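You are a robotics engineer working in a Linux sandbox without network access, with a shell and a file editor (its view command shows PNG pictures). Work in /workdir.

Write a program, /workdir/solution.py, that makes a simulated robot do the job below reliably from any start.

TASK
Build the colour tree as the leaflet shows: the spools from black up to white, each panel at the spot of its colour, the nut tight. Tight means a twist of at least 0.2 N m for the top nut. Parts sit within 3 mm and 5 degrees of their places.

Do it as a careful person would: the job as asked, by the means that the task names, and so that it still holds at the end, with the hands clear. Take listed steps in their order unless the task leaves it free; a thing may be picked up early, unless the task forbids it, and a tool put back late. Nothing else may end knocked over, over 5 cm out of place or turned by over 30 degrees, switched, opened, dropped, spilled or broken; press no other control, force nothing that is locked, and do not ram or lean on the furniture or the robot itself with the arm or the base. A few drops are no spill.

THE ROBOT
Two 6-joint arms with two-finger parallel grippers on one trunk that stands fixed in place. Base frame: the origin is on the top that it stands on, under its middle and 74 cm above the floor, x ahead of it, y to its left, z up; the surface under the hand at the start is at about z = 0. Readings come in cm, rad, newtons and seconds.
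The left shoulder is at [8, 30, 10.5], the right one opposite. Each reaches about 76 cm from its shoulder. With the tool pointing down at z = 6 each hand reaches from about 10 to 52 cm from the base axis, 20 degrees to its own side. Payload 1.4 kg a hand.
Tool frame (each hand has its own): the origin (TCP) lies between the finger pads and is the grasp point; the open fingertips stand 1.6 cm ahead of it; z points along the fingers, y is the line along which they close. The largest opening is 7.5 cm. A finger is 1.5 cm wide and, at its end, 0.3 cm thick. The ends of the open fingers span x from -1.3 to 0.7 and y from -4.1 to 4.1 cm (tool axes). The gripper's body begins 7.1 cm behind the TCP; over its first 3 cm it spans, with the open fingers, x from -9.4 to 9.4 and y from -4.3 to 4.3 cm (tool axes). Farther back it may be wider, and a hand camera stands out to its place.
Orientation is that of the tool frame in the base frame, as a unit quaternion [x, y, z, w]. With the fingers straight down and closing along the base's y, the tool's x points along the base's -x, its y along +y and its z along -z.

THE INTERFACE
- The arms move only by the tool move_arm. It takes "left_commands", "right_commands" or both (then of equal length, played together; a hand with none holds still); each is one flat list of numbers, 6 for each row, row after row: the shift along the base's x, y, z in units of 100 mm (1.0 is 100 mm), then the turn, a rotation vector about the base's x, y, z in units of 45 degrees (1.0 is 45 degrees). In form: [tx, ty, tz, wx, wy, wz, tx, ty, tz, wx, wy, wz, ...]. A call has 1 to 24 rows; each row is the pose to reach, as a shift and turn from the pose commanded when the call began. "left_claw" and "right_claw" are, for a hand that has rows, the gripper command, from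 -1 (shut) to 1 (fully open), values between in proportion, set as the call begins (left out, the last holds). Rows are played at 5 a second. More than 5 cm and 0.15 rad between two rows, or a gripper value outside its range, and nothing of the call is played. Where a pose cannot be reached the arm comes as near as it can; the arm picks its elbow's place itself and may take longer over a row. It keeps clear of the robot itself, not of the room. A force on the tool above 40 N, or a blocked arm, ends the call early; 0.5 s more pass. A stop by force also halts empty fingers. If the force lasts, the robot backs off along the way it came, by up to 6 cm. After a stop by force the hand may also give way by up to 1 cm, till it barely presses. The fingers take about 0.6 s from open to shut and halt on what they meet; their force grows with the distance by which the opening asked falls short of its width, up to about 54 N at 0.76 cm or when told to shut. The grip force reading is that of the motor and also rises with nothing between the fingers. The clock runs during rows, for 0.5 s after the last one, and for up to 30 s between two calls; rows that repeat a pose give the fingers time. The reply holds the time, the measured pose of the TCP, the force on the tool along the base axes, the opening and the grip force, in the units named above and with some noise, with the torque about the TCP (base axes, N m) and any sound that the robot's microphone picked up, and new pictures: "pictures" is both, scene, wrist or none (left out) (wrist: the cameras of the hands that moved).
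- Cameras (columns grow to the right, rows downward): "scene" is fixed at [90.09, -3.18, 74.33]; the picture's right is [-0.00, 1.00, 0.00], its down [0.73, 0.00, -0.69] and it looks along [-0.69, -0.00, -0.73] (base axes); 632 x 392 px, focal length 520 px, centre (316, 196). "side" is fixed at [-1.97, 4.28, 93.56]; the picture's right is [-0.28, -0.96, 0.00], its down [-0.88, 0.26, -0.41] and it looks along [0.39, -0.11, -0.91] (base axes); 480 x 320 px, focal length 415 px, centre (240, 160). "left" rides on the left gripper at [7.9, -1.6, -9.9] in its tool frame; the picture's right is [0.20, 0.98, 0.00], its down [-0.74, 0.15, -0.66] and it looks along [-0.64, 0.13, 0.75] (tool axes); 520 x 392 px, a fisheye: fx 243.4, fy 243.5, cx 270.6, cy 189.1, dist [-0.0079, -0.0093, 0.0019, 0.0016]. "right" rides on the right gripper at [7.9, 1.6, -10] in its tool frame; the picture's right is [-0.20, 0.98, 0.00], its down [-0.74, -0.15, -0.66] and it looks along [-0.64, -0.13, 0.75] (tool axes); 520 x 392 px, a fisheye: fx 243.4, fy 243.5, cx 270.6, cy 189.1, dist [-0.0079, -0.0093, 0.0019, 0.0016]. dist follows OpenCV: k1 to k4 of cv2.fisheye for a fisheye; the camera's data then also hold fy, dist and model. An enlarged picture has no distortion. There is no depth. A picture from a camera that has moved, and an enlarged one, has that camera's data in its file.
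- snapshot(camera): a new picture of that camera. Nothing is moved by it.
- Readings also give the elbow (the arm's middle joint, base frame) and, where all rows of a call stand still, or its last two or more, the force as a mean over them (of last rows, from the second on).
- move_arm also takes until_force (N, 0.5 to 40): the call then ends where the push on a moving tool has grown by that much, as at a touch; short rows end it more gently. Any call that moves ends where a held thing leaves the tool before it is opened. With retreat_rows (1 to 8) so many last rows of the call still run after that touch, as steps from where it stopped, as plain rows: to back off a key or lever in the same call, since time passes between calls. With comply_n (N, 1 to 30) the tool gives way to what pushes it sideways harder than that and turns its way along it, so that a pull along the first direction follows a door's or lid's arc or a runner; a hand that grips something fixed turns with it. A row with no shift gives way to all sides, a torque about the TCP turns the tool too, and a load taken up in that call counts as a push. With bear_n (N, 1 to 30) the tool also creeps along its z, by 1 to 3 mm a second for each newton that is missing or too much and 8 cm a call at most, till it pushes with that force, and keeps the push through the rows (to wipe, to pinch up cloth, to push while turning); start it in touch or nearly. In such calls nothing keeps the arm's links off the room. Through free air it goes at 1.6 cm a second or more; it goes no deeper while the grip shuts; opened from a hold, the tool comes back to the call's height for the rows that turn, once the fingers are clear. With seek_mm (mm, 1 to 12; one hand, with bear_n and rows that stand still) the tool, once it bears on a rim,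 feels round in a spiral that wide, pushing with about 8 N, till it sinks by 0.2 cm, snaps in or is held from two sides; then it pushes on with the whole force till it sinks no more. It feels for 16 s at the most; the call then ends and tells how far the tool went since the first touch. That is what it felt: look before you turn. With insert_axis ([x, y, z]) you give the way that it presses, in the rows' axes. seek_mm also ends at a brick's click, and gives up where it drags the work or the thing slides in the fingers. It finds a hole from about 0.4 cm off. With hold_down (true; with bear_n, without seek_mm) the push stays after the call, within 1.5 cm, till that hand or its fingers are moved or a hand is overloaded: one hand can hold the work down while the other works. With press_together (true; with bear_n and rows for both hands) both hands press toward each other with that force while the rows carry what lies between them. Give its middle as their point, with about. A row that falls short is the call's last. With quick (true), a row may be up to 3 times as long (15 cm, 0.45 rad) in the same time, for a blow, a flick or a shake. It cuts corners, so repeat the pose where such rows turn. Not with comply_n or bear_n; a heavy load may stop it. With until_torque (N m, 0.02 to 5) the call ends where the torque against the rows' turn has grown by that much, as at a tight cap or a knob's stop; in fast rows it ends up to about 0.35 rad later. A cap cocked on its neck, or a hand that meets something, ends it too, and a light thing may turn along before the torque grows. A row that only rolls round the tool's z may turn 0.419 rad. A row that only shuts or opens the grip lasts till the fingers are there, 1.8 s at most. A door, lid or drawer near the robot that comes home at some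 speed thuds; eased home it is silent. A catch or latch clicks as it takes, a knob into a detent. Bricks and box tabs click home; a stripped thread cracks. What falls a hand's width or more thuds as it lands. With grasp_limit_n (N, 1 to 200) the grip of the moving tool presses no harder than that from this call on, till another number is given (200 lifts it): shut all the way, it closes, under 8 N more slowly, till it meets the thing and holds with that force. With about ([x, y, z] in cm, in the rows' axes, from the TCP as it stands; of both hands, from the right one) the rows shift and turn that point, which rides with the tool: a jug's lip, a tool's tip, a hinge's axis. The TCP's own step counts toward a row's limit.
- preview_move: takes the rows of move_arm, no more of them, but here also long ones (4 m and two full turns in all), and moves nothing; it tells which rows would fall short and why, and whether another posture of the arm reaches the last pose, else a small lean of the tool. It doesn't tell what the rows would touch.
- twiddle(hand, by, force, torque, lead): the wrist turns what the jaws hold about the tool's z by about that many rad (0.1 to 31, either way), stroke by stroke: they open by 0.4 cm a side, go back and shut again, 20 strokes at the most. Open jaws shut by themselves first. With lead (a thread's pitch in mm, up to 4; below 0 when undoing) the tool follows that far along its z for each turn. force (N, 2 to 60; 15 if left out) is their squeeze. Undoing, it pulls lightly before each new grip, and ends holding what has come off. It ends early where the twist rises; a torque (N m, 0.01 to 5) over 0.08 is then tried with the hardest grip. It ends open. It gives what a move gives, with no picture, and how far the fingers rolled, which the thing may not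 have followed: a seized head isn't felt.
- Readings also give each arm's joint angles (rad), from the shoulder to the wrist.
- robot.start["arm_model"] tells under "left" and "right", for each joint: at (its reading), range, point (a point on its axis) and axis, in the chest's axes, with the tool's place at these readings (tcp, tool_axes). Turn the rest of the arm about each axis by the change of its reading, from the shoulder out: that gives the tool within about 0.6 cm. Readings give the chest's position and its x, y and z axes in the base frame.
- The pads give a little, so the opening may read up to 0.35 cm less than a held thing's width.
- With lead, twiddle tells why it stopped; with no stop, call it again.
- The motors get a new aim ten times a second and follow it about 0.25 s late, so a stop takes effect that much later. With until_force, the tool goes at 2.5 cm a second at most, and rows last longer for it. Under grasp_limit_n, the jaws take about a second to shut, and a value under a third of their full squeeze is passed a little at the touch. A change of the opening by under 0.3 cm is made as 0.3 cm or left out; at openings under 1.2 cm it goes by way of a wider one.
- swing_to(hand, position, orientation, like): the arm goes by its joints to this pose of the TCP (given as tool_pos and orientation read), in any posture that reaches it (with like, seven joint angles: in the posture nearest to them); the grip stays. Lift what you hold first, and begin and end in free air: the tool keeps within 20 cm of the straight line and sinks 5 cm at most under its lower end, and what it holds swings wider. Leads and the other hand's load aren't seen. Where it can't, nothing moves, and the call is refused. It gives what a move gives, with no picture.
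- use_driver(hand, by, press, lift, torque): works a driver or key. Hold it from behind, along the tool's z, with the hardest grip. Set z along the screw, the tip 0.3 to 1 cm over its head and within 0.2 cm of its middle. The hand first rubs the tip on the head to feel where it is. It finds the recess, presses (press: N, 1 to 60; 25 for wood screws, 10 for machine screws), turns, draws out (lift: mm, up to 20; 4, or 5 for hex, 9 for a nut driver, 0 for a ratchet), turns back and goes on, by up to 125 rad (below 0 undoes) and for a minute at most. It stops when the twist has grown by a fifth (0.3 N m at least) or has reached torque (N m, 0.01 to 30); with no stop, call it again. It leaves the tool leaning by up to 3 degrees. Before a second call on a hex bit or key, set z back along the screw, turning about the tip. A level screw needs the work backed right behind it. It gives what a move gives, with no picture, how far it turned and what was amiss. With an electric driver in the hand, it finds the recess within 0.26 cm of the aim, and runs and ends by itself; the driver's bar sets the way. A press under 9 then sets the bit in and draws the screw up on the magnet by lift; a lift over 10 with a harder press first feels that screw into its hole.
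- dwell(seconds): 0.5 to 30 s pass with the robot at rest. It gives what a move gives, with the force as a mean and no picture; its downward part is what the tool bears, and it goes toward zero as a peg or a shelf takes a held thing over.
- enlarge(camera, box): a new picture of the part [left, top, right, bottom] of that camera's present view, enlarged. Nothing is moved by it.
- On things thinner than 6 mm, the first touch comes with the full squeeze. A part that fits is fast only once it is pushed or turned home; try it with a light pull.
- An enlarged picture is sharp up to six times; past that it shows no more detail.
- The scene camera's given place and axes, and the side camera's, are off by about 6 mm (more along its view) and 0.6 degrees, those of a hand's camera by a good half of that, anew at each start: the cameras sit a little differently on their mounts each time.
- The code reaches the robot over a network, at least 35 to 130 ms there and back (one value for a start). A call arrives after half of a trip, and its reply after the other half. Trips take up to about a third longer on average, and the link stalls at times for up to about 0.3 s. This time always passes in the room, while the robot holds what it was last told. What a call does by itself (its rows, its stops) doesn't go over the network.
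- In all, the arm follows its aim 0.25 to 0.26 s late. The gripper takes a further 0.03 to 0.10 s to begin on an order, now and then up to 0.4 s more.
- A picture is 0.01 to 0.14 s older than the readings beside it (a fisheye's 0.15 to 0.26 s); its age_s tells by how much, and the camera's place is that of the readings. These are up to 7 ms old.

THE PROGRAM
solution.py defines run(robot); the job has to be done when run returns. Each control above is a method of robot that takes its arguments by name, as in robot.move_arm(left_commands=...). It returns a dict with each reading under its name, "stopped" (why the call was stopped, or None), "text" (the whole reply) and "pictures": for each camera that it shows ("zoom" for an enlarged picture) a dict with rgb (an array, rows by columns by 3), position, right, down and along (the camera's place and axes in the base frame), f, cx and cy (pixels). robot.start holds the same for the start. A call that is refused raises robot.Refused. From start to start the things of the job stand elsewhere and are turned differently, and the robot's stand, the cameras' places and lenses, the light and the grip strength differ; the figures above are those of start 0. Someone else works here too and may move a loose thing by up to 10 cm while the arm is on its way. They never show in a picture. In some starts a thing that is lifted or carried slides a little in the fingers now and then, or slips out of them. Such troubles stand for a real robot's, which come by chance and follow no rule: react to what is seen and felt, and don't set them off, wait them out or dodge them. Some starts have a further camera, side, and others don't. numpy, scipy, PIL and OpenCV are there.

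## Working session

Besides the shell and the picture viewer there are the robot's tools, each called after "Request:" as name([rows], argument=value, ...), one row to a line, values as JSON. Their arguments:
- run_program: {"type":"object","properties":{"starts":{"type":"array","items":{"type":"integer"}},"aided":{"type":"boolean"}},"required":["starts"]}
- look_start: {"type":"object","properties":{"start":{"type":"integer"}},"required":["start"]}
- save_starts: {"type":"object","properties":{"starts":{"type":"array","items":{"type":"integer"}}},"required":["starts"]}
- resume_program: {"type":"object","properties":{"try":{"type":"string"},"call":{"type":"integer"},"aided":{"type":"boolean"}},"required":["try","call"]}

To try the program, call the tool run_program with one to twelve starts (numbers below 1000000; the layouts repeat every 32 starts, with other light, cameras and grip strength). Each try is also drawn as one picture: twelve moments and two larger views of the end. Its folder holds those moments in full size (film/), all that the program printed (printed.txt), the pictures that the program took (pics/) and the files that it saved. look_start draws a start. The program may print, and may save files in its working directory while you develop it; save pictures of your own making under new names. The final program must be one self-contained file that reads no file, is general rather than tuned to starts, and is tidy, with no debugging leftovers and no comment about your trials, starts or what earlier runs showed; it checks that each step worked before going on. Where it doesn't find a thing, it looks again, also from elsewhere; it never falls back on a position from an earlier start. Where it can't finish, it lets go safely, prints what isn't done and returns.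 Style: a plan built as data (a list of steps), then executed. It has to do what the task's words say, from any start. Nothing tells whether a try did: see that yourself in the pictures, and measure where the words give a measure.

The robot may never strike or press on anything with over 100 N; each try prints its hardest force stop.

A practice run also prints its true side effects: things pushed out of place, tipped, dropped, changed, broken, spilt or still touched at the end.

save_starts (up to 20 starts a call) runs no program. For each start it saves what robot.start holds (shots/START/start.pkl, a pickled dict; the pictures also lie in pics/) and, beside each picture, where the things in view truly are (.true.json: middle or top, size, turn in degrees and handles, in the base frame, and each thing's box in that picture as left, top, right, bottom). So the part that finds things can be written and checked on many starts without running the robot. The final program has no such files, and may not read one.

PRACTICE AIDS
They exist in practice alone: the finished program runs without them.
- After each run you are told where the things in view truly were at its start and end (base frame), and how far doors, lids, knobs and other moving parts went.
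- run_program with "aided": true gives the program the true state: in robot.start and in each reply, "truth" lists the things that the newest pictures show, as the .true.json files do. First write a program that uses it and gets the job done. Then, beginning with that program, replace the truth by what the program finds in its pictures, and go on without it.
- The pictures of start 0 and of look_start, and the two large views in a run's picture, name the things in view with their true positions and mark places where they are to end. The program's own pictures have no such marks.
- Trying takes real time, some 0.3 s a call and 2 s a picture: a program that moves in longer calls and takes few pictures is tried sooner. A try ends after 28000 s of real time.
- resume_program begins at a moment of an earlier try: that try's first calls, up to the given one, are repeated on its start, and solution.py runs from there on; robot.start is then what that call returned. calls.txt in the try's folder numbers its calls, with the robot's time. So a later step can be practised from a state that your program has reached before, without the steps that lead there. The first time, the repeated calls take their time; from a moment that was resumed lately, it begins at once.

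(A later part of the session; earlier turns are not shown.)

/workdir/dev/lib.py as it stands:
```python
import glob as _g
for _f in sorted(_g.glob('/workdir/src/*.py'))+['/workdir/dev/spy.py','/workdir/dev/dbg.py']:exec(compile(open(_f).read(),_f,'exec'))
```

```bash
cd /workdir; cat src/j_plan.py
```

```text
# ---------------------------------------------------------------- the steps

def raise_hands(scene):
    for arm in scene.arms:
        arm.rise()


def pick_up(scene, name):
    arm, hold = (choose_panel_pick if name in COLOURS else choose_round_pick)(scene, name)
    take(arm, name, hold)


def get_hold(scene, name):
    """Gets a part into a hand. One that is toppled or cramped is first brought into the open.
    The first means that there is room for is used; after repeated misses, the next one."""
    for _ in range(8):
        if scene.holder(name):
            return scene.holder(name)
        if name not in scene.lying:
            raise Trouble('it is not to be found')
        upright = standing(scene.lying[name])
        means = [pick_up] + [drag_out] * (not upright) if name in COLOURS else [pick_up] * upright + [move_aside, drag_out]
        first = max(0, scene.misses[name] - 1) % len(means)
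        for attempt in means[first:] + means[:first]:
            with contextlib.suppress(Cramped):
                attempt(scene, name)
                break
        else:
            break
    raise Trouble('no hand can reach it')


def fetch_round(scene, name):
    """Gets a turned part into a hand that can put it on the rod; from afar, by way of the table's middle."""
    for _ in range(4):
        arm = get_hold(scene, name)
        if rod_merit(arm, name, inv(arm.grip)).max() > 0:
            return arm
        places = free_places(scene, name)
        places = places[(pick_merit(arm, name, places[:, None] @ YAWS, inv(arm.grip)) > 0.8).any(1)][::2]
        if len(places):
            values = np.array([round_values(scene, name, T)[1].max() for T in places])
            set_down(arm, places[values >= values.max() - 0.15][:, None] @ YAWS)
        else:
            put_aside(arm)
    raise Trouble('no hand gets it to the rod')


def fetch_panel(scene, colour):
    """Gets a panel into a hand that can put it in its slot, passing it from hand to hand as often as that needs."""
    arm = get_hold(scene, colour)
    for _ in range(5):
        if not by_edges(colour, inv(arm.grip)) and slot_merit(arm, colour, inv(arm.grip)) > 0:
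            return arm
        arm = hand_over(arm)
        check_grip(arm)
    raise Trouble('no hand gets it to its slot')


def thread_on(scene, name):
    if not scene.placed(name):
        put_on_rod(fetch_round(scene, name))
    if not sits_well(scene, name):
        raise Trouble('it does not sit in its place')


def plug_in(scene, colour):
    if not scene.placed(colour):
        put_in_slot(fetch_panel(scene, colour))
    true_up(scene, colour)


def screw_on(scene, name):
    if not scene.placed(name):
        start_on_thread(fetch_round(scene, name))
    holds = shifted(round_holds(name), 0.35 * Z)
    merits = np.array([rod_merit(arm, name, holds).max(-1) for arm in scene.arms])
    side, k = np.unravel_index(merits.argmax(), merits.shape)
    scene.arms[1 - side].park()
    screw_down(scene.arms[side], holds[k])


def clear_hands(scene):
    for arm in scene.arms:
        arm.park()


Step = collections.namedtuple('Step', 'title action part', defaults=[None])
PLAN = [Step('raise the hands', raise_hands),
        Step('find the parts', survey),
        *(Step(f'put the {name} spool on the rod', thread_on, name) for name in SPOOLS),
        *(Step(f'put the {colour} panel in its slot', plug_in, colour)
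          for colour in ('yellow', 'orange', 'red', 'purple', 'blue', 'green')),
        Step('put the disc on the rod', thread_on, 'disc'),
        Step('screw the nut on tight', screw_on, 'nut'),
        *(Step(f'see that the {colour} panel still stands upright', plug_in, colour) for colour in COLOURS),
        Step('clear the hands', clear_hands)]
ATTEMPTS = 9
# What calls for another attempt: trouble at the table, or pictures that leave nothing to compute with.
SETBACKS = Trouble, ValueError, LookupError, ArithmeticError, cv2.error


# ---------------------------------------------------------------- carrying out the plan

def back_off(arm):
    """Gets a hand clear after trouble. It keeps its part only if that is still in the fingers and free to lift."""
    name = arm.load
    if name:
        balls = load_balls(name)
        caught = clearance(at(arm.held(), balls[:, :3]), 0, arm.scene.things()) < -0.3
        if gripping(arm) and not caught:
            return arm.glide(shifted(arm.tool(), 2.5 * Z), keep=0)
        arm.scene.lying[name], arm.load = arm.held(), None
        arm.scene.fallen.add(name)
    arm.jaws(min(FULL_OPENING, arm.width() + 1.5))
    arm.withdraw()


def regain_footing(scene):
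    """After trouble: backs the hands off, looks at the whole table anew, and at how a part lies in a hand."""
    for arm in sorted(scene.arms, key=lambda arm: bool(arm.load)):
        with contextlib.suppress(Trouble):
            back_off(arm)
    survey(scene)
    for arm in scene.arms:
        if arm.load:
            review_grip(arm)


def carry_out(scene, step):
    for attempt in range(ATTEMPTS):
        try:
            if attempt:
                regain_footing(scene)
            if step.part is None:
                step.action(scene)
            else:
                step.action(scene, step.part)
            return True
        except (*SETBACKS, scene.robot.Refused) as trouble:
            print(f'Trouble with "{step.title}": {trouble}')
    return False


def give_up(scene, steps):
    """Puts what the hands hold on the table, draws them back, and tells what is left undone."""
    for arm in scene.arms:
        with contextlib.suppress(*SETBACKS, scene.robot.Refused):
            if arm.load:
                sides = [pose(R=ry(a * DEG)) for a in ((0, 90, 180, 270) if arm.load in COLOURS else (0,))]
                sides = np.array([shifted(T, -corners(arm.load, T)[:, 2].min() * Z) for T in sides])
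                set_down(arm, free_places(scene, arm.load)[:, None, None] @ YAWS[:, None] @ sides)
            arm.park()
    print('Not done:', '; '.join(step.title for step in steps))


def next_step(scene, steps):
    """The first of the steps, unless it is for a panel that cannot be taken before its neighbours are gone."""
    panels = itertools.takewhile(lambda step: step.action is plug_in, steps)
    return next((step for step in panels if not hemmed_in(scene, step.part)), steps[0])


def run(robot):
    scene, steps = Scene(robot), list(PLAN)
    while steps:
        step = next_step(scene, steps)
        if not carry_out(scene, step):
            return give_up(scene, steps)
        steps.remove(step)
    print('The colour tree is built.')
```

```bash
cd /workdir; cat dev/m49.py; cat dev/dbg.py | head -80; cat dev/harn.py; ls runs/040_start202 | head -40
```

```text
# m49.py RUN state a b name : find_parts after a drop
exec(open('dev/lib.py').read())
sc,sv,th=album(sys.argv[1],sys.argv[2],*map(int,sys.argv[3:5]));name=sys.argv[5];t0=time.time()
for a in sc.arms:a.load=None
sc.fallen={name};find_parts(sc,sv,[n for n in (*COLOURS,*RADIUS) if n not in sc.built]);T=sc.lying.get(name);t=th[LONG[name]]
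print(sys.argv[1],name,'true',t['centre'],t['tilt'],'found',T is not None and (at(T,(2,0,6.75) if name in COLOURS else (0,0,HEIGHT[name]/2)),round(lean(T)/DEG),T[2,:3],examine(sv,name,T,sc.things(name)).support),round(time.time()-t0))
if T is not None:
  if name in COLOURS:print([np.max(pick_merit(a,name,T,h(name)[0])).round(2) for a in sc.arms for h in (panel_holds,edge_holds)])
  else:print(round_values(sc,name,T)[1].max((1,2)))
import pickle,json,glob,time,sys
def draw(view,model,T,blockers=(),scale=1,im=None,col=None):
    if im is None:im=cv2.resize(np.uint8(np.clip(255*(view.rgb/255)**.8,0,255)),None,fx=scale,fy=scale,interpolation=cv2.INTER_CUBIC)
    s=Samples(view,model,T,blockers)
    if len(s.uv):
        o,w=s.candidates(3);m=(w*np.exp(-.5*o**2)).max(1)
        for u,k in zip(s.uv,m):
            cv2.circle(im,tuple(np.int32(((u+.5)*scale-.5)*16)),16,col or ((0,255,0) if k>.5 else (255,255,0) if k>.2 else (255,0,255)),-1,cv2.LINE_AA,4)
    return im
def sheet(ims,path,cols=3):
    h=max(i.shape[0] for i in ims);w=max(i.shape[1] for i in ims);rows=(len(ims)+cols-1)//cols
    M=np.zeros((h*rows,w*cols,3),np.uint8)
    for k,i in enumerate(ims):M[k//cols*h:k//cols*h+i.shape[0],k%cols*w:k%cols*w+i.shape[1]]=i
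    cv2.imwrite(path,M[...,::-1])
np.set_printoptions(precision=2,suppress=True,linewidth=170)

def load(run):
    return unstream(f'/workdir/runs/{run}/log.pkl')
def unstream(p):
    o=[]
    with open(p,'rb') as f:
        try:
            while 1:o.append(pickle.load(f))
        except (EOFError,pickle.UnpicklingError):pass
    return o[0] if isinstance(o[0],list) else o
def pic(p):
    return p if p['rgb'].ndim==3 else dict(p,rgb=cv2.imdecode(p['rgb'],cv2.IMREAD_COLOR))
class Stub:
    def __init__(s,start):s.start=start
def truths(run):
    th={}
    for n,k,r in load(run):
        if isinstance(r,dict):
            for t in r.get('truth') or []:th.setdefault(t['name'],t)
    return {n:true_pose(th[l],n) for n,l in LONG.items() if l in th}
class Replay:
    class Refused(Exception):pass
    class Done(BaseException):pass
    def __init__(s,run,upto=None):
        s.log=[e for e in load(run) if e[0]!='mark'];s.start=s.log[0][2];s.i=0;s.upto=upto or len(s.log)-1
    def __getattr__(s,name):
        def g(**k):
            if s.i>=s.upto:raise s.Done('end')
            s.i+=1;n,kk,r=s.log[s.i]
            if n!=name or kk.get('camera')!=k.get('camera'):raise s.Done(f'diverged at {s.i}: {n} vs {name}')
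            if isinstance(r,str):raise s.Refused(r)
            return dict(r,text=r.get('text',''),pictures={c:pic(p) for c,p in (r.get('pictures') or {}).items()})
        return g
class Recs:
    def __init__(s,d):
        d=d if d[0]=='/' else '/workdir/runs/'+d
        s.log=unstream(d+'/log.pkl');s.r=unstream(d+'/fits.pkl')
    def views(s,rec):
        out=[]
        for tag,T in rec['views']:
            v=View(pic(list(s.log[tag][2]['pictures'].values())[0]));v.T=T.copy();out.append(v)
        return out
    def model(s,rec):return tree_model(rec.get('parts') or {}) if rec['name']=='foot' else model_of(rec['name'])
    def blockers(s,rec):return [Solid(np.float64(c),np.float64(p)) for c,p in rec['blockers']]
    def show(s,rec,k=-1,T=None,scale=1):
        return draw(s.views(rec)[k],s.model(rec),rec['T'] if T is None else T,s.blockers(rec),scale)
def state(run,tag,call=None):
    """scene as dumped, with the readings of the last move up to call"""
    g={};exec(open('/workdir/dev/harn.py').read().split('def restore')[1].split('def run(')[0].join(['def restore','']),globals())
    log=load(run);rd=[e[2] for e in log[:(call or len(log))+1] if isinstance(e[2],dict) and 'time' in e[2] and 'left_tool_pos' in e[2]][-1]
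    return restore(Stub(rd),f'/workdir/runs/{run}/state_{tag}.pkl')
def nearest(arm,q,opening=None,cargo=None):
    sc=arm.scene
    named=[(n,moved(SHAPE[n],T)) for n,T in sc.lying.items()]+[('stand',sc.stands),('fix',FIXTURES),('leaf',sc.fixtures[len(FIXTURES):]),('table',[TABLE]),('other',sc.other(arm).solids())]
    return sorted((round(float(arm.clearance(q[None],s,opening,cargo)[0]),2),n) for n,s in named)[:3]
Stub.Refused=KeyError
Stub.preview_move=lambda s,**k:dict(text='')
def album(run,tag,a,b):
    """the surveys of calls a..b, with the cameras' errors as dumped in a state; and the truths seen in them"""
    sc=state(run,tag,a);log=load(run);sv=[];th={}
    for i in range(a,b+1):
        n,k,r=log[i]
        if not isinstance(r,dict):continue
        for t in r.get('truth') or []:th[t['name']]=t
        if n=='move_arm':sc.readings=r

# ---- dev harness: truth-based survey, state saving, error notes
import os as _os
R=None
QUIET=[]
_print=print
def note(*a):
    with open('notes.txt','a') as f:_print(f"[{len(R.log)-1}]",*a,file=f)
def print(*a):
    import sys
    e=sys.exc_info()[1]
    if e and not isinstance(e,Trouble):note(_tb.format_exc())
    note(*a);_print(f"[{len(R.log)-1}]",*a)
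def terr(sc,name,T,ref=True):
    t=R.truth.get(LONG[name])
    if not t:return ''
    c=at(T,(2,0,6.75) if name in COLOURS else (0,0,HEIGHT[name]/2))
    return f"err{c-np.array(t['centre'])} tilt {lean(T)/DEG:.1f}/{t['tilt']}"+(f" yaw {wrap(heading(T[:3,0])-t['yaw']*DEG)/DEG:.1f}" if name in COLOURS else '')
_fit=fit;FITS=[]
RECS=Stream('fits.pkl')
_model_of=model_of
def model_of(name,*a):
    m=_model_of(name,*a);m.name=name;return m
_tree=Scene.tree
def _tr(self):
    m=_tree(self);m.name='foot';m.parts={n:inv(self.lying['foot'])@self.lying[n] for n in self.built};return m
Scene.tree=_tr
_sits=sits_well
_sway=sway
def sway(arm,slot):
    FITS.clear();a=_sway(arm,slot);t=R.truth.get(LONG[arm.load]);F=true_pose(R.truth[LONG['foot']],'foot')
    note('  sway',round(a,2),'true',t and (t['tilt'],round(at(inv(slot_pose(F,arm.load)),t['centre'])[1],2)),'w',arm.width(),fits());return a
def sits_well(sc,name,**k):
    FITS.clear();ok=None
    try:ok=_sits(sc,name,**k);return ok
    finally:g=gap(inv(sc.place_of(name))@sc.lying[name],np.eye(4));note(' sits',name,ok,fits(),g[3:],(g[:3]/DEG).round(1))
_picture=Camera.picture
def _pic(self,frame=None):
    v=_picture(self,frame);v.tag=len(R.log)-1;return v
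Camera.picture=_pic
def fit(views,model,prior,cov,blockers=(),*a,**k):
    f=_fit(views,model,prior,cov,blockers,*a,**k);FITS.append(f"{f.support:.2f}/{f.count}")
    n=getattr(model,'name',None)
    RECS.append(dict(views=[(v.tag,v.T.copy()) for v in views],name=n,parts=getattr(model,'parts',None),prior=prior,cov=cov,blockers=[(np.float32(b.corners),np.float32(b.planes)) for b in blockers],T=f.T,support=f.support,truth=R.truth.get(LONG.get(n)),call=len(R.log)-1))
    return f
def fits():
    s=' '.join(FITS[-8:]);FITS.clear();return s
_locate=locate
def locate(cam,name,T,own):
    FITS.clear()
    try:N=_locate(cam,name,T,own)
    except Trouble:note('locate failed',name,fits());raise
    note(' loc',cam.name[0],fits(),gap(N,T)[3:].round(1),terr(cam.scene,name,N));return N
_empty=slot_is_empty
def slot_is_empty(arm,T):
    FITS.clear();a=_empty(arm,T);note(' empty',a,fits(),'cant',round(arm.held()[2,1]/DEG,1));return a
_watch=watch
_look=look
def look(cams,name,T,own):
    FITS.clear();f=_look(cams,name,T,own)
    if f.count:note(' look',''.join(c.name[0] for c in cams),fits(),gap(f.T,T)[3:].round(1),terr(cams[0].scene,name,f.T))
    return f
def watch(arm,focus,*a):
    FITS.clear();b=arm.held()
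    try:N=_watch(arm,focus,*a)
    except Trouble:note('watch failed',fits());raise
    foot=arm.scene.lying['foot'];ref=slot_pose(foot,arm.load) if arm.load in COLOURS else foot
    rel=inv(ref)@N
    ax=rotvec(rel[:3,:3])/DEG if arm.load in COLOURS else np.array([lean(rel)/DEG])
    note('  w',min(FITS),len(FITS)//2,rel[:3,3],ax.round(1),'Fz',round(arm.scene.readings[arm.name+'_contact_force'][2]));return N
def audit(sc):
    if LONG['foot'] not in R.truth:return note('found',sorted(set(LONG)-set(sc.lying)),'missing')
    F=true_pose(R.truth[LONG['foot']],'foot');g=gap(sc.lying['foot'],F);A=F@inv(sc.lying['foot']);o=[]
    for n in (*COLOURS,*RADIUS):
        if n in sc.built or sc.holder(n):continue
        if n not in sc.lying:o.append(n[:3]+' MISSING');continue
        if LONG[n] not in R.truth:o.append(n[:3]+' ?');continue
        t=R.truth[LONG[n]];T=A@sc.lying[n];d=norm(at(T,(2,0,6.75) if n in COLOURS else (0,0,HEIGHT[n]/2))-t['centre']);y=wrap(heading(T[:3,0])-t['yaw']*DEG)/DEG
        o.append(f"{n[:3]} {d:.1f}"+(f"/{y:.0f}" if n in COLOURS else ''))
    note('survey foot',g[3:5].round(1),round(g[2]/DEG,1),' '.join(o),'base',[a.errors[15:17].round(1).tolist() for a in sc.arms],'t',round(sc.readings['time']))
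_survey=survey
def survey(sc,*a):
    import fcntl
    FITS.clear();lock=open(f'/tmp/lock{_os.getpid()%4}','w');fcntl.flock(lock,fcntl.LOCK_EX)
    try:_survey(sc,*a);audit(sc)
    finally:blurred.cache_clear();_ct.CDLL('libc.so.6').malloc_trim(0);lock.close()
_register=Camera.register
def _reg(self,views):
    f=_register(self,views)
    if not self.scene.built and not any(a.load for a in self.scene.arms):REG.append(f"{self.name[:2]}{FITS[-1]}")
    return f
REG=[];Camera.register=_reg
PLAN=[s._replace(action=survey) if s.action is _survey else s for s in PLAN]
_carry=carry_out
def carry_out(sc,step):
    k=[s.title for s in PLAN].index(step.title);note('>',step.title)
    if k>1:dump(sc,k)
    return _carry(sc,step)
_regain=regain_footing
def regain_footing(sc,*a):
    note('regain');return _regain(sc,*a)
def resume(r,path,k):
    sc=restore(r,path)
    for i,step in enumerate(PLAN[k:],k):
        if not carry_out(sc,step):return give_up(sc,PLAN[i:])
_run=run
def main(r):_run(r)
import ctypes as _ct
def dump(sc,tag):
    st=dict(sc={k:v for k,v in sc.__dict__.items() if k not in('robot','arms','fixed','readings','fixtures')},cams={c.name:{k:v for k,v in c.__dict__.items() if k not in('scene',)} for c in sc.arms+sc.fixed})
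    for c in st['cams'].values():c['lens']=dict(c['lens'].__dict__,rgb=None)
    st['call']=len(R.log)-1;_pk.dump(st,open(f'state_{tag}.pkl','wb'))
def restore(r,path):
    st=_pk.load(open(path,'rb'));sc=Scene.__new__(Scene);sc.__dict__.update(st['sc']);sc.built=set(sc.built);sc.__dict__.setdefault('fallen',set());sc.tried=collections.defaultdict(list);sc.misses=collections.Counter();sc.robot,sc.readings=r,r.start;sc.dice=np.random.default_rng(0);sc.arms,sc.fixed=[],[]
    if isinstance(sc.stands,dict):sc.found_in=sc.stands;sc.stands=stands_with(sc.found_in.values())
    for n,d in st['cams'].items():
        c=(Arm if n in BASES else Camera).__new__(Arm if n in BASES else Camera);c.__dict__.update(d);c.scene=sc
        c.lens=View.__new__(View);c.lens.__dict__.update(d['lens']);(sc.arms if n in BASES else sc.fixed).append(c)
    sc.fence();return sc
def run(robot):
    global R
    R=Spy(robot)
    try:main(R)
    except Exception:note(_tb.format_exc());_print(_tb.format_exc()[-300:])
    note('cpu',round(_time.process_time()))
def which(r):
    s=r.start;g=np.r_[s['pictures']['scene']['position'],s['pictures']['left']['f']]
    return next((k for k,v in _pk.load(open('/workdir/dev/sig.pkl','rb')).items() if norm(v-g)<.02),None)
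_taps=taps
def taps(arm,T,push,*s):
    for lag in _taps(arm,T,push,*s):
        note('  tap lag',round(lag,2),'Fz',round(arm.scene.readings[arm.name+'_contact_force'][2]),(inv(T)@arm.held())[:3,3]);yield lag
def drop(arm,goal,rng):
    route=arm.route(posture(arm.base(),goal));k=rng.integers(len(route))
    arm.play(route[:k+1],rest=0);note('DROP',arm.load,arm.held()[:3,3]);arm.jaws(min(7.5,arm.width()+2.5));arm.jaws(0)
    raise Stopped('dropped')
def truly(name):
    t=R.truth.get(LONG[name]);return t and (np.array(t['centre']),t['tilt'],t['yaw'])
_drag=drag_out
def drag_out(sc,name):
    a=truly(name);note('DRAG',name,a);_drag(sc,name);b=truly(name);note('DRAGGED',name,b,'by',b[0]-a[0])
_cdrag=choose_drag
def choose_drag(sc,name):
    arm,h,w=_cdrag(sc,name);t=sc.lying[name]@h;note(' drag way',w,arm.name,'lean',round(np.degrees(np.arccos(-t[2,2]))),'tool x',t[:3,0],'axis',sc.lying[name][:3,2]);return arm,h,w
_clp=choose_loose_pick
def choose_loose_pick(sc,name):
    arm,h=_clp(sc,name);T=sc.lying[name];t=T@h;note(' loose',arm.name,'lean',round(np.degrees(np.arccos(-t[2,2]))),'ends',by_ends(h),'tip',round(at(t,(0,0,1.6))[2]-corners(name,T)[:,2].min(),2),'merit',pick_merit(arm,name,T,h[None],TIGHT_SLACK),'true',truly(name));return arm,h
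def drop_test(sc,todo,seed):
    rng=np.random.default_rng(seed)
    for name,count,finish in todo:
        left=[count]
        def act(sc,name):
            if sc.placed(name):return finish(sc,name)
            if name in sc.lying:note(' at',at(sc.lying[name],middle_of(name)),round(lean(sc.lying[name])/DEG),'true',truly(name))
            arm=(fetch_panel if name in COLOURS else fetch_round)(sc,name);note('FETCHED',name)
            if left[0]:
                left[0]-=1;dump(sc,f'{name}{left[0]}')
                drop(arm,(slot_entry(sc.place_of(name)) if name in COLOURS else shifted(rod_axis(arm,name,inv(arm.grip)),18.1*Z))@inv(arm.grip),rng)
            if finish:return finish(sc,name)
            set_down(arm,free_places(sc,name)[:,None]@YAWS)
        globals()['ATTEMPTS']=count+3;note('>> drops',name)
        ok=_carry(sc,Step(name,act,name));note('RESULT',name,ok,'left',left[0],'true',truly(name))
        if not ok:
            for a in sc.arms:
                with contextlib.suppress(Trouble):
                    if a.load:give_up(sc,[])
calls.txt
film
film.png
fits.pkl
log.pkl
notes.txt
pics
printed.txt
solution.py
```

```bash
cd /workdir; cat src/d_vision.py
```

```text
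# ---------------------------------------------------------------- pictures

class View:
    """A picture with its camera. `fix` takes the camera's given pose to the believed one."""

    def __init__(self, picture, fix=np.eye(4)):
        self.rgb = np.array(picture['rgb'], np.uint8)
        u, _, v = np.linalg.svd(np.c_[picture['right'], picture['down'], picture['along']])
        self.given = pose(picture['position'], u @ v)
        self.T = fix @ self.given
        self.f = np.array([picture['f'], picture.get('fy', picture['f'])], float)
        self.c = np.array([picture['cx'], picture['cy']]) - 0.5
        self.bend = np.r_[picture['dist'][::-1], 1] if picture.get('model') == 'fisheye' else None
        self.size = np.array(self.rgb.shape[1::-1])

    @property
    def eye(self):
        return self.T[:3, 3]

    def pixel(self, points):
        P = (np.asarray(points, float) - self.eye) @ self.T[:3, :3]
        if self.bend is None:
            return P[..., :2] / np.maximum(P[..., 2:], 1e-3) * self.f + self.c
        r = norm(P[..., :2], axis=-1, keepdims=True) + 1e-9
        a = np.arctan2(r, P[..., 2:])
        return P[..., :2] / r * a * np.polyval(self.bend, a * a) * self.f + self.c

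    def ray(self, pixels):
        m = (np.asarray(pixels, float) - self.c) / self.f
        if self.bend is None:
            return unit(np.concatenate([m, np.ones_like(m[..., :1])], -1)) @ self.T[:3, :3].T
        a = d = norm(m, axis=-1, keepdims=True) + 1e-9
        for _ in range(4):
            a = d / np.polyval(self.bend, a * a)
        return np.concatenate([m / d * np.sin(a), np.cos(a)], -1) @ self.T[:3, :3].T

    def on_level(self, pixels, z):
        d = self.ray(pixels)
        return self.eye + d * (z - self.eye[2]) / np.minimum(d[..., 2:], -1e-3)

    def holds(self, pixels, margin=2):
        inside = ((pixels > margin) & (pixels < self.size - 1 - margin)).all(-1)
        if self.bend is not None:
            inside &= norm(pixels - self.size / 2, axis=-1) < 0.485 * self.size[0]
        return inside

    def colour(self, pixels, blur=0.7):
        return sample(blurred(self, blur), pixels)


@functools.lru_cache(8)
def blurred(view, blur):
    return cv2.GaussianBlur(np.float32(view.rgb), (0, 0), blur)


def sample(image, pixels):
    uv = np.asarray(pixels, np.float32)
    got = cv2.remap(image, uv.reshape(-1, uv.shape[-2], 2), None, cv2.INTER_LINEAR, borderMode=cv2.BORDER_REPLICATE)
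    return got.reshape(uv.shape[:-1] + got.shape[2:])


def brightness(rgb):
    return np.log(rgb.mean(-1) + 10)


def likeness(rgb, colour):
    """How much of the colour there is in each pixel, from 0 to 1."""
    hsv = cv2.cvtColor(np.float32(rgb).reshape(-1, 1, 3), cv2.COLOR_RGB2HSV).reshape(rgb.shape)
    hue, width, _ = TINT[colour]
    off = np.square(((hsv[..., 0] - hue + 180) % 360 - 180) / width)
    return hsv[..., 1] * hsv[..., 2] / (hsv[..., 2] + 12) * np.exp(-0.5 * np.square(off.clip(0, 9)))


def contrast(kind, inner, outer):
    """How well two colours suit the two sides of an edge of this kind; about 1 is good."""
    if kind in COLOURS:
        tint = likeness(inner, kind) / min(0.2, 0.6 * TINT[kind][2])
        gain = tint - likeness(outer, kind) / min(0.2, 0.6 * TINT[kind][2])
        return np.maximum(gain, contrast('any', inner, outer).clip(0, 1) * tint.clip(0, 1) * (0.7 + gain).clip(0, 0.7))
    if kind == 'any':
        step = np.log(inner + 10) - np.log(outer + 10)
        return np.hypot(step.mean(-1), 2 * (step[..., 0] - step[..., 2])) / 0.2
    step = brightness(inner) - brightness(outer)
    return dict(spot=step / 0.4, light=step / 0.12, dark=-step / 0.2)[kind]


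# ---------------------------------------------------------------- edge models
# An edge is (kind, points, tangents, outward directions), in the frame of its thing.

def line_edge(kind, a, b, outward, step=0.4):
    a, b = np.array(a, float), np.array(b, float)
    n = max(2, int(round(norm(b - a) / step)))
    P = a + (b - a) * ((np.arange(n) + 0.75) / (n + 0.5))[:, None]
    return kind, P, np.tile(unit(b - a), (n, 1)), np.tile(np.array(outward, float), (n, 1))


def ring_edge(kind, centre, radius, n, keep=None):
    a = (np.arange(n) + 0.5) * 2 * np.pi / n
    out = np.c_[np.cos(a), np.sin(a), np.zeros(n)]
    P = np.array(centre, float) + radius * out
    use = np.ones(n, bool) if keep is None else keep(P, out)
    return kind, P[use], np.cross(Z, out)[use], out[use]


def flank_edges(eye, radius, z0, z1, step=0.3):
    """The two outlines of an upright cylinder round the z axis."""
    half = np.arccos(min(1, radius / norm(eye[:2])))
    outs = [rz(heading(eye) + side * half) @ X for side in (-1, 1)]
    return [line_edge('any', o * radius + z0 * Z, o * radius + z1 * Z, o, step) for o in outs]


def slot_edges(middle, R, width):
    u, v = R[:, :2].T
    along, across = u * SLOT_L / 2, v * width / 2
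    return [edge for s in (-1, 1) for edge in (
        line_edge('dark', middle - along + s * across, middle + along + s * across, s * v),
        line_edge('dark', middle + s * along - across / 2, middle + s * along + across / 2, s * u))]


def foot_edges(eye, filled):
    """The foot with its spots, its open slots and its rod."""
    edges = [ring_edge('any', FOOT_H * Z, FOOT_R - 0.08, 60, lambda P, o: ((eye - P) * o).sum(1) < -4),
             ring_edge('dark', 0.1 * Z, FOOT_R, 40, lambda P, o: ((eye - P) * o).sum(1) > 2),
             ring_edge('any', ROD_TOP * Z, 0.3, 12),
             *flank_edges(eye, ROD_R, FOOT_H + 0.3, ROD_TOP - 1.4, 0.4),
             *flank_edges(eye, ROD_R - 0.03, ROD_TOP - 1.3, ROD_TOP - 0.3, 0.2)]
    for k, colour in enumerate(COLOURS):
        R = rz(k * np.pi / 3)
        edges.append(ring_edge('spot', R @ (SPOT_AT, 0, FOOT_H + 0.02), SPOT_R, 16))
        edges += [] if colour in filled else slot_edges(R @ (SLOT_AT, 0, FOOT_H), R, SLOT_W)
    return edges


def panel_edges(colour, eye):
    """The outline of a panel as seen from eye, and the pale lines between its cells."""
    near = np.sign(eye[1]) * THICK / 2 * Y
    face_seen = abs(eye[1]) > THICK / 2
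    corners = np.insert(panel_outline(colour), 1, 0, axis=1)
    sides = list(zip(corners, np.roll(corners, -1, 0)))
    normals = [np.cross(Y, unit(b - a)) for a, b in sides]
    seen = [(eye - a) @ n > 0 for (a, _), n in zip(sides, normals)]
    edges = []
    for i, ((a, b), n) in enumerate(zip(sides, normals)):
        if seen[i]:
            edges.append(line_edge(colour, a - near, b - near, -unit(near) + n))
        if seen[i] != face_seen:
            inset = near - n * BORDER * (face_seen and min(a[2], b[2]) > 0)
            edges.append(line_edge(colour, a + inset, b + inset, unit(near) + n))
        if seen[i] != seen[i - 1]:
            edges.append(line_edge(colour, a - 0.8 * near, a + 0.8 * near, n + normals[i - 1], 0.13))
    if face_seen:
        cells, x0 = CELLS[colour], -TAB_W / 2
        for row in range(1, 5):
            a = np.array([x0, 0, TAB_H + row * CELL_H]) + near
            edges.append(line_edge('line', a + 0.2 * X, a + (min(cells[row - 1:row + 1]) * CELL_W - 0.2) * X, Z, 0.6))
        if abs(unit(eye - 7 * Z)[1]) > 0.3:
            for row, col in itertools.product(range(5), range(1, 5)):
                if col < cells[row]:
                    a = np.array([x0 + col * CELL_W, 0, TAB_H + row * CELL_H]) + near
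                    edges.append(line_edge('line', a + 0.3 * Z, a + (CELL_H - 0.3) * Z, X, 0.9))
    return edges


def round_edges(name, eye):
    """The rims of a turned part that face the eye, and its flanks."""
    profile = np.array(PROFILE[name])
    normals = np.diff(profile, axis=0)[:, ::-1] * [1, -1]
    edges = [edge for (r, z0), (r1, z1) in zip(profile, profile[1:]) if r == r1
             for edge in flank_edges(eye, r, z0, z1, min(0.3, (z1 - z0) / 4))]
    for k, (r, z) in enumerate(profile):
        def seen(P, out):
            way = unit(eye - P)
            return (np.c_[(way * out).sum(1), way[:, 2]] @ unit(normals[max(k - 1, 0):k + 1]).T > 0.03).any(1)
        edges.append(ring_edge('any', z * Z, r, int(12 * r) + 10, seen))
    return edges


def model_of(name):
    """A thing's edges as seen from an eye in its frame, with the solids that hide its own far side."""
    if name == 'empty slot':
        return lambda eye: (slot_edges(1.6 * Z, np.eye(3), 0.62), [])
    if name in COLOURS:
        return lambda eye: (panel_edges(name, eye), SHAPE[name])
    return lambda eye: (round_edges(name, eye), SHAPE[name] if name == 'nut' else [])


def tree_model(parts):
    """The foot with the parts that are on it, given by their poses in the foot's frame."""
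    solids = SHAPE['foot'] + [solid for name, T in parts.items() for solid in moved(SHAPE[name], T)]
    shown = [name for name in COLOURS if name in parts] + [name for name in RADIUS if name in parts][-1:]

    def model(eye):
        edges = foot_edges(eye, parts)
        for name in shown:
            T = parts[name]
            edges += [(kind, at(T, P), D @ T[:3, :3].T, O @ T[:3, :3].T)
                      for kind, P, D, O in model_of(name)(at(inv(T), eye))[0]]
        return edges, solids
    return model


# ---------------------------------------------------------------- fitting models to pictures

class Samples:
    """The visible edge points of a model in one view, with how a nudge moves them."""

    def __init__(self, view, model, T, blockers):
        edges, own = model(at(inv(T), view.eye))
        kinds = np.concatenate([[e[0]] * len(e[1]) for e in edges])
        P, D, O = (np.concatenate([e[k] for e in edges]) for k in (1, 2, 3))
        P, D, O = at(T, P), D @ T[:3, :3].T, O @ T[:3, :3].T
        uv = view.pixel(P)
        use = view.holds(uv, 4) & ((P - view.eye) @ view.T[:3, 2] > 1)
        use &= np.arange(len(P)) % np.ceil(0.5 / (norm(np.cross(D, unit(P - view.eye)), axis=1) + 0.05)) == 0
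        use &= ~hidden(P, view.eye, moved(own, T) + list(blockers))
        P, D, O, self.uv, self.kinds = P[use], D[use], O[use], uv[use], kinds[use]
        slope = np.stack([view.pixel(P + 0.01 * e) - self.uv for e in np.eye(3)], -1) / 0.01
        self.along = unit(np.einsum('nij,nj->ni', slope, D))
        across = self.along[:, ::-1] * [1, -1]
        scale = np.einsum('ni,nij,nj->n', across, slope, O)
        self.out = across * np.where(scale < 0, -1, 1)[:, None]
        self.half_line = (across * (scale * BORDER * (self.kinds == 'line'))[:, None])[:, None]
        self.J2 = np.concatenate([np.cross((P - T[:3, 3])[:, None], slope), slope], -1)
        self.J = np.einsum('ni,nij->nj', self.out, self.J2)
        self.view = view

    def response(self, uv, width, blur=0.7):
        """How well the picture suits each edge if it lay at uv (points, trials, 2)."""
        step = self.out[:, None] * width + self.half_line
        inner, outer = self.view.colour(uv - step, blur), self.view.colour(uv + step, blur)
        got = np.zeros(uv.shape[:2], np.float32)
        for kind in set(self.kinds):
            k = self.kinds == kind
            if kind == 'line':
                middle = self.view.colour(uv[k], blur)
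                got[k] = (np.log(middle.min(-1) + 10) - np.log(np.maximum(inner[k], outer[k]).min(-1) + 10)) / 0.15
            else:
                got[k] = contrast(kind, inner[k], outer[k])
        return got.clip(0, 1)

    def candidates(self, reach, count=3):
        """The best few edges along each point's normal: offsets in pixels, and weights."""
        s = np.arange(-reach - 1, reach + 1.1, 0.5)
        uv = self.uv[:, None] + self.out[:, None] * s[:, None]
        rgb, across = (sum(self.view.colour(middle + self.along[:, None] * k) for k in (-1.2, 0, 1.2)) / 3
                       for middle in (uv + self.half_line, uv - self.half_line))
        slope = norm(np.roll(rgb, -1, 1) - np.roll(rgb, 1, 1), axis=-1)
        slope = np.where((self.kinds == 'line')[:, None], np.minimum(rgb, across).min(-1), slope)
        a, b, c = slope[:, 1:-3], slope[:, 2:-2], slope[:, 3:-1]
        near_best = cv2.dilate(slope, np.ones((1, 9), np.uint8))[:, 2:-2]
        uv = uv[:, 2:-2]
        weight = self.response(uv, 2.0) * ((b >= a) & (b > c)) * self.view.holds(uv) * (b / (near_best + 1e-6)) ** 2
        offset = s[2:-2] + 0.25 * (a - c) / np.minimum(a - 2 * b + c, -1e-6)
        best = np.argsort(-weight * (1 - 0.2 * np.abs(s[2:-2]) / reach), 1)[:, :count]
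        return np.take_along_axis(offset, best, 1), np.take_along_axis(weight, best, 1)


class Fit:
    """A pose found in pictures: `support` is the share of its visible edges that were met."""

    def __init__(self, T, cov, met=0.0, count=0, score=-np.inf):
        self.T, self.cov, self.count, self.score = T, cov, count, score
        self.support = met / max(count, 1)
        self.good = self.support > 0.4 and count > 25


def rough_poses(view, model, T, cov, blockers, count):
    """Slides the model over the picture and returns the poses at its best few places."""
    s = Samples(view, model, T, blockers)
    if len(s.uv) < 8:
        return []
    J = s.J2.mean(0)
    spread = J @ cov @ J.T
    reach = np.minimum(3 * np.sqrt(np.diag(spread)), 160)
    if reach.max() < 5:
        return []
    step = max(1.5, np.sqrt(reach.prod()) / 24)
    grid = np.stack(np.meshgrid(*[np.arange(-r, r + step, step) for r in reach]), -1)
    nudges = grid.reshape(-1, 2) @ (cov @ J.T @ np.linalg.inv(spread)).T
    uv = s.uv[:, None] + np.einsum('nij,kj->nki', s.J2, nudges)
    score = (s.response(uv, max(2.0, step), round(0.5 * step, 1)) * view.holds(uv)).sum(0).reshape(grid.shape[:2])
    peaks = np.flatnonzero(score >= cv2.dilate(score, np.ones((5, 5), np.uint8)))
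    return [nudged(T, nudges[k]) for k in peaks[np.argsort(-score.ravel()[peaks])][:count]]


def polish(views, model, T, prior, cov, blockers, reaches):
    """Pulls the model onto the edges near it, from many slightly different beginnings."""
    info = np.linalg.inv(cov)
    rng = np.random.default_rng(0)
    for reach in reaches:
        found = [s for s in (Samples(v, model, T, blockers) for v in views) if len(s.uv)]
        if sum(len(s.uv) for s in found) < 8:
            return Fit(prior, cov)
        J = np.concatenate([s.J for s in found])
        offset, weight = map(np.concatenate, zip(*[s.candidates(reach) for s in found]))
        home = gap(prior, T)
        wide = np.linalg.cholesky(np.linalg.inv(info + J.T @ J / len(J) * (5 / reach) ** 2))
        d = rng.standard_normal((24 if reach > 4 else 1, 6)) @ wide.T
        d[0] = 0
        for sigma in np.geomspace(max(1.0, reach / 3), 0.7, 8):
            miss = offset - (d @ J.T)[..., None]
            w = weight * np.exp(-0.5 * (miss / sigma) ** 2)
            w = w / (w.sum(-1, keepdims=True) + 0.3) * 0.3 / sigma ** 2
            H = (J.T * w.sum(-1)[:, None]) @ J + info
            d = np.linalg.solve(H, ((w * offset).sum(-1) @ J + info @ home)[..., None])[..., 0]
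        met = (weight * np.exp(-0.5 * (offset - (d @ J.T)[..., None]) ** 2)).max(-1).sum(-1)
        score = met - np.einsum('ki,ij,kj->k', d - home, info, d - home)
        k = score.argmax()
        T = nudged(T, d[k])
    return Fit(T, np.linalg.inv(H[k]), met[k], len(J), score[k])


def fit(views, model, prior, cov, blockers=(), tries=3):
    """The pose near `prior` at which a model suits the views best. The widest view comes first."""
    yaw = np.sqrt(cov[2, 2])
    guesses = [nudged(prior, k * cov[2] / yaw) for k in ((0, -1, 1, -2, 2) if yaw > 5 * DEG else (0,))]
    starts = [T for guess in guesses for T in [guess, *rough_poses(views[0], model, guess, cov, blockers, tries)]]
    best = max((polish(views[:1], model, T, prior, cov, blockers, (9, 4)) for T in starts), key=lambda f: f.score)
    return polish(views, model, best.T, prior, cov, blockers, (8, 4, 3) if len(views) > 1 else (3,))


def learned(cov, slopes, prior, found, nudge):
    """What a fit, begun with the doubt `prior`, tells of unknowns that nudge its thing by `slopes`."""
    gain = cov @ slopes.T @ np.linalg.inv(prior)
    return gain @ nudge, cov - gain @ (prior - found.cov) @ gain.T


def refine(views, model, T, cov, blur, blockers, tries=3):
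    """Betters a pose T and its doubt by views whose own errors blur it. Also gives the fit."""
    found = fit(views, model, T, cov + blur, blockers, tries)
    if found.good:
        step, cov = learned(cov, np.eye(6), cov + blur, found, gap(found.T, T))
        T = nudged(T, step)
    return T, cov, found


def agree(sightings, model, T, cov, blockers):
    """Betters a pose by several cameras' (views, blur), beginning with the one that sees most of it.
    If one of them then disagrees, the others get to begin. Gives a Fit with the support of them all."""
    sightings = sorted(sightings, key=lambda s: -sum(len(Samples(view, model, T, blockers).uv) for view in s[0]))
    results = [Fit(T, cov)]
    for first in range(len(sightings)):
        best, fits = (T, cov), []
        for views, blur in sightings[first:] + sightings[:first]:
            *best, found = refine(views, model, *best, blur, blockers)
            fits.append(found)
        results.append(Fit(*best, sum(f.support * f.count for f in fits), sum(f.count for f in fits)))
        if all(f.good or f.count < 80 for f in fits):
            break
    return max(results, key=lambda f: f.support * f.count)
```

```bash
cd /workdir; export OMP_NUM_THREADS=1 OPENBLAS_NUM_THREADS=1; cat dev/lib.py; sed -n 80,120p dev/dbg.py; for s in 202 197; do cat runs/040_start$s/notes.txt | cut -c1-220; done
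```

```text
import glob as _g
for _f in sorted(_g.glob('/workdir/src/*.py'))+['/workdir/dev/spy.py','/workdir/dev/dbg.py']:exec(compile(open(_f).read(),_f,'exec'))
        if n=='move_arm':sc.readings=r
        if n in('snapshot','enlarge'):
            cam=next(c for c in sc.arms+sc.fixed if c.name==k['camera'])
            if n=='enlarge' and cam in sc.arms and k['box']!=[140,0,400,200]:continue
            sv.append(record(cam,View(pic(list(r['pictures'].values())[0]),cam.place(cam.errors)@inv(cam.given()))))
    return sc,sv,th
[83] survey foot [ 0.3 -0. ] 0.0 red 0.1/0 ora 0.4/-0 yel 0.1/-1 gre 0.2/0 blu 0.4/-1 pur 0.5/-0 bla 0.1 dar 0.1 mid 0.1 lig 0.1 whi 0.2 dis 0.1 nut 0.4 base [[-0.1, 0.3], [-0.3, 0.4]] t 110
[83] k 3726
[83] DRAG white (array([17.3,  5.3,  1.2]), 0, -174.0)
[84]  drag way [4.05 2.94 0.  ] left lean 30 tool x [ 0.27  0.82 -0.5 ] axis [-0.  0.  1.]
[88]  loc l 0.61/174 [ 0.1  0.  -0.1] err[ 0.38  0.18 -0.07] tilt 0.1/0
[100] DRAGGED white (array([21.2,  8.1,  1.2]), 0, -179.0) by [3.9 2.8 0. ]
[100] DRAG nut (array([ 24.1, -32.9,   0.9]), 0, 156.0)
[101]  drag way [-3.35 -3.72  0.  ] right lean 15 tool x [-0.3   0.92 -0.26] axis [0. 0. 1.]
[105]  loc r 0.64/172 [-0.4 -0.3 -0.1] err[ 0.26 -0.08 -0.19] tilt 0.1/0
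[112] DRAGGED nut (array([ 23.3, -34.8,   1.3]), 90, 170.0) by [-0.8 -1.9  0.4]
[191] survey foot [ 0.3 -0. ] 0.0 red 0.1/0 ora 0.2/-0 yel 0.2/-1 gre 0.1/0 blu 0.2/-0 pur 0.9/12 bla 0.1 dar 0.2 mid 0.1 lig 0.1 whi 0.1 dis 0.3 nut 0.2 base [[-0.1, 0.2], [-0.3, 0.4]] t 280
[191] DRAG disc (array([15.4, 20.9,  0.4]), 0, -81.0)
[192]  drag way [ 0.52 -4.97  0.  ] right lean 46 tool x [ 0.07 -0.69 -0.72] axis [-0. -0.  1.]
[197]  loc r 0.74/240 [-0.1  0.1 -0. ] err[ 0.47  0.09 -0.05] tilt 0.2/0
[204] DRAGGED disc (array([16. , 16.7,  0.4]), 0, -81.0) by [ 0.6 -4.2  0. ]
[204] FAILED lay ('nut',) no hand can reach it
[204] regain
[285] survey foot [ 0.3 -0. ] 0.0 red 0.1/0 ora 0.3/-0 yel 0.1/-1 gre 0.1/0 blu 0.3/-1 pur 0.8/32 bla 0.1 dar 0.1 mid 0.1 lig 0.1 whi 0.1 dis 0.2 nut 0.2 base [[-0.1, 0.3], [-0.3, 0.4]] t 432
[285] DRAG nut (array([ 23.3, -34.8,   1.3]), 90, 170.0)
[286]  drag way [-1.55 -4.76  0.  ] right lean 15 tool x [-0.48  0.84 -0.26] axis [-0.16 -0.99 -0.  ]
[290]  loc r 0.72/216 [-0.1 -0.  -0.1] err[ 0.36 -0.11 -0.04] tilt 90.0/90
[377] survey foot [ 0.3 -0. ] 0.0 red 0.1/0 ora 0.3/-0 yel 0.1/-1 gre 0.2/0 blu 0.3/0 pur 0.4/-0 bla 0.1 dar 0.1 mid 0.1 lig 0.0 whi 0.1 dis 0.1 nut 2.0 base [[-0.1, 0.3], [-0.3, 0.4]] t 577
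[377] DRAGGED nut (array([ 23.3, -34.8,   1.3]), 90, 170.0) by [0. 0. 0.]
[378]  loose right lean 46 ends False tip 0.53 merit [1.34] true (array([ 23.3, -34.8,   1.3]), 90, 170.0)
[382]  loc r 0.77/218 [-0.3 -0.1 -0. ] err[-0.06 -2.07 -0.49] tilt 179.9/90
[388]  loc r 0.67/186 [ 0.  -0.   0.1] err[ 0.16 -0.1   0.06] tilt 179.1/179
[395]  loose left lean 46 ends False tip 0.67 merit [1.13] true (array([ 22.7, -34.6,   0.9]), 0, -50.0)
[400] locate failed nut 0.27/160
[400] FAILED up ('nut',) it is not where it was
[400] regain
[483] survey foot [ 0.3 -0. ] 0.0 red 0.1/0 ora 0.2/-0 yel 0.1/-1 gre 0.1/0 blu 0.2/-0 pur 0.7/-0 bla 0.1 dar 0.1 mid 0.1 lig 0.0 whi 0.1 dis 0.1 nut 0.4 base [[-0.2, 0.3], [-0.3, 0.4]] t 746
[483] cpu 559
[82] survey foot [-0.2 -0. ] -0.4 red 0.7/1 ora 0.8/1 yel 0.9/1 gre 0.1/0 blu 0.3/-0 pur 0.7/-0 bla 0.1 dar 0.9 mid 0.1 lig 0.1 whi 0.5 dis 0.4 nut 0.1 base [[-0.1, 0.2], [-0.7, 0.1]] t 105
[82] k 1106
[82] DRAG white (array([29.4, 39.7,  1.2]), 0, -89.0)
[83]  drag way [-1.55  4.76  0.  ] left lean 30 tool x [-0.7   0.51 -0.5 ] axis [-0. -0.  1.]
[87]  loc l 0.67/174 [ 0.2 -0.5 -0. ] err[ 0.08 -0.   -0.02] tilt 0.1/0
[95] DRAGGED white (array([28.2, 44.1,  1.2]), 0, -107.0) by [-1.2  4.4  0. ]
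[95] DRAG nut (array([ 23.9, -22.5,   0.9]), 0, -134.0)
[96]  drag way [4.57 2.03 0.  ] left lean 46 tool x [-0.21  0.66 -0.72] axis [ 0. -0.  1.]
[101]  loc l 0.75/174 [-0.2  0.  -0.2] err[-0.65  0.05 -0.29] tilt 0.2/0
[110] DRAGGED nut (array([ 24.9, -22.2,   1.1]), 50, -126.0) by [1.  0.3 0.2]
[190] survey foot [-0.2 -0. ] -0.4 red 0.1/0 ora 1.5/1 yel 0.9/1 gre 0.2/-0 blu 0.4/0 pur 0.7/0 bla 0.2 dar 0.9 mid 0.1 lig 0.1 whi 0.2 dis 0.4 nut 1.4 base [[-0.0, 0.1], [-0.9, 0.1]] t 279
[190] DRAG disc (array([19.6, 48.4,  0.4]), 0, -178.0)
[191]  drag way [-2.5  -4.33  0.  ] left lean 30 tool x [-0.79  0.35 -0.5 ] axis [-0. -0.  1.]
[195]  loc l 0.78/232 [ 0.3 -0.4 -0.1] err[ 0.16  0.   -0.07] tilt 0.3/0
[202] DRAGGED disc (array([17.6, 44.4,  0.4]), 0, -174.0) by [-2. -4.  0.]
[202] FAILED lay ('nut',) no hand can reach it
[202] regain
[299] survey foot [-0.2 -0. ] -0.4 red 0.1/0 ora 1.5/1 yel 0.9/1 gre 0.1/0 blu 0.3/0 pur 0.7/0 bla 0.2 dar 0.9 mid 0.1 lig 0.1 whi 0.1 dis 0.3 nut 1.2 base [[-0.1, 0.2], [-0.8, 0.0]] t 488
[299] DRAG nut (array([ 24.9, -22.2,   1.1]), 50, -126.0)
[300]  drag way [0.52 4.97 0.  ] left lean 46 tool x [-0.21  0.66 -0.72] axis [ 0.96 -0.27 -0.  ]
[305]  loc l 0.40/228 [ 0.1 -0.2  0. ] err[-0.68  0.76  0.31] tilt 90.0/50
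[391] survey foot [-0.2 -0. ] -0.4 red 0.2/0 ora 0.6/1 yel 0.6/1 gre 0.1/-0 blu 0.3/0 pur 0.6/0 bla 0.1 dar 0.9 mid 0.1 lig 0.1 whi 0.2 dis 0.8 nut 1.3 base [[-0.1, 0.2], [-0.8, 0.0]] t 642
[391] DRAGGED nut (array([ 24.9, -22.2,   1.1]), 50, -126.0) by [0. 0. 0.]
[392]  loose right lean 15 ends True tip 0.39 merit [1.45] true (array([ 24.9, -22.2,   1.1]), 50, -126.0)
[396] locate failed nut 0.31/194
[396] FAILED ends ('nut',) it is not where it was
[396] regain
[479] survey foot [-0.2 -0. ] -0.4 red 0.2/1 ora 1.3/1 yel 0.9/1 gre 0.2/-0 blu 0.3/0 pur 0.7/0 bla 0.1 dar 0.9 mid 0.0 lig 0.1 whi 0.2 dis 0.8 nut 1.3 base [[-0.0, 0.2], [-0.8, 0.0]] t 783
[480]  loose right lean 20 ends False tip 0.48 merit [1.31] true (array([ 24.9, -22.2,   1.1]), 50, -126.0)
[484] locate failed nut 0.39/190
[484] FAILED up ('nut',) it is not where it was
[484] regain
[615] survey foot [-0.2 -0. ] -0.4 red 0.2/0 ora 0.3/0 yel 0.5/1 gre 0.1/0 blu 0.3/-0 pur 0.5/0 bla 0.2 dar 0.1 mid 0.1 lig 0.1 whi 0.1 dis 0.5 nut MISSING base [[-0.0, 0.2], [-0.8, -0.0]] t 1074
[615] cpu 1970
```

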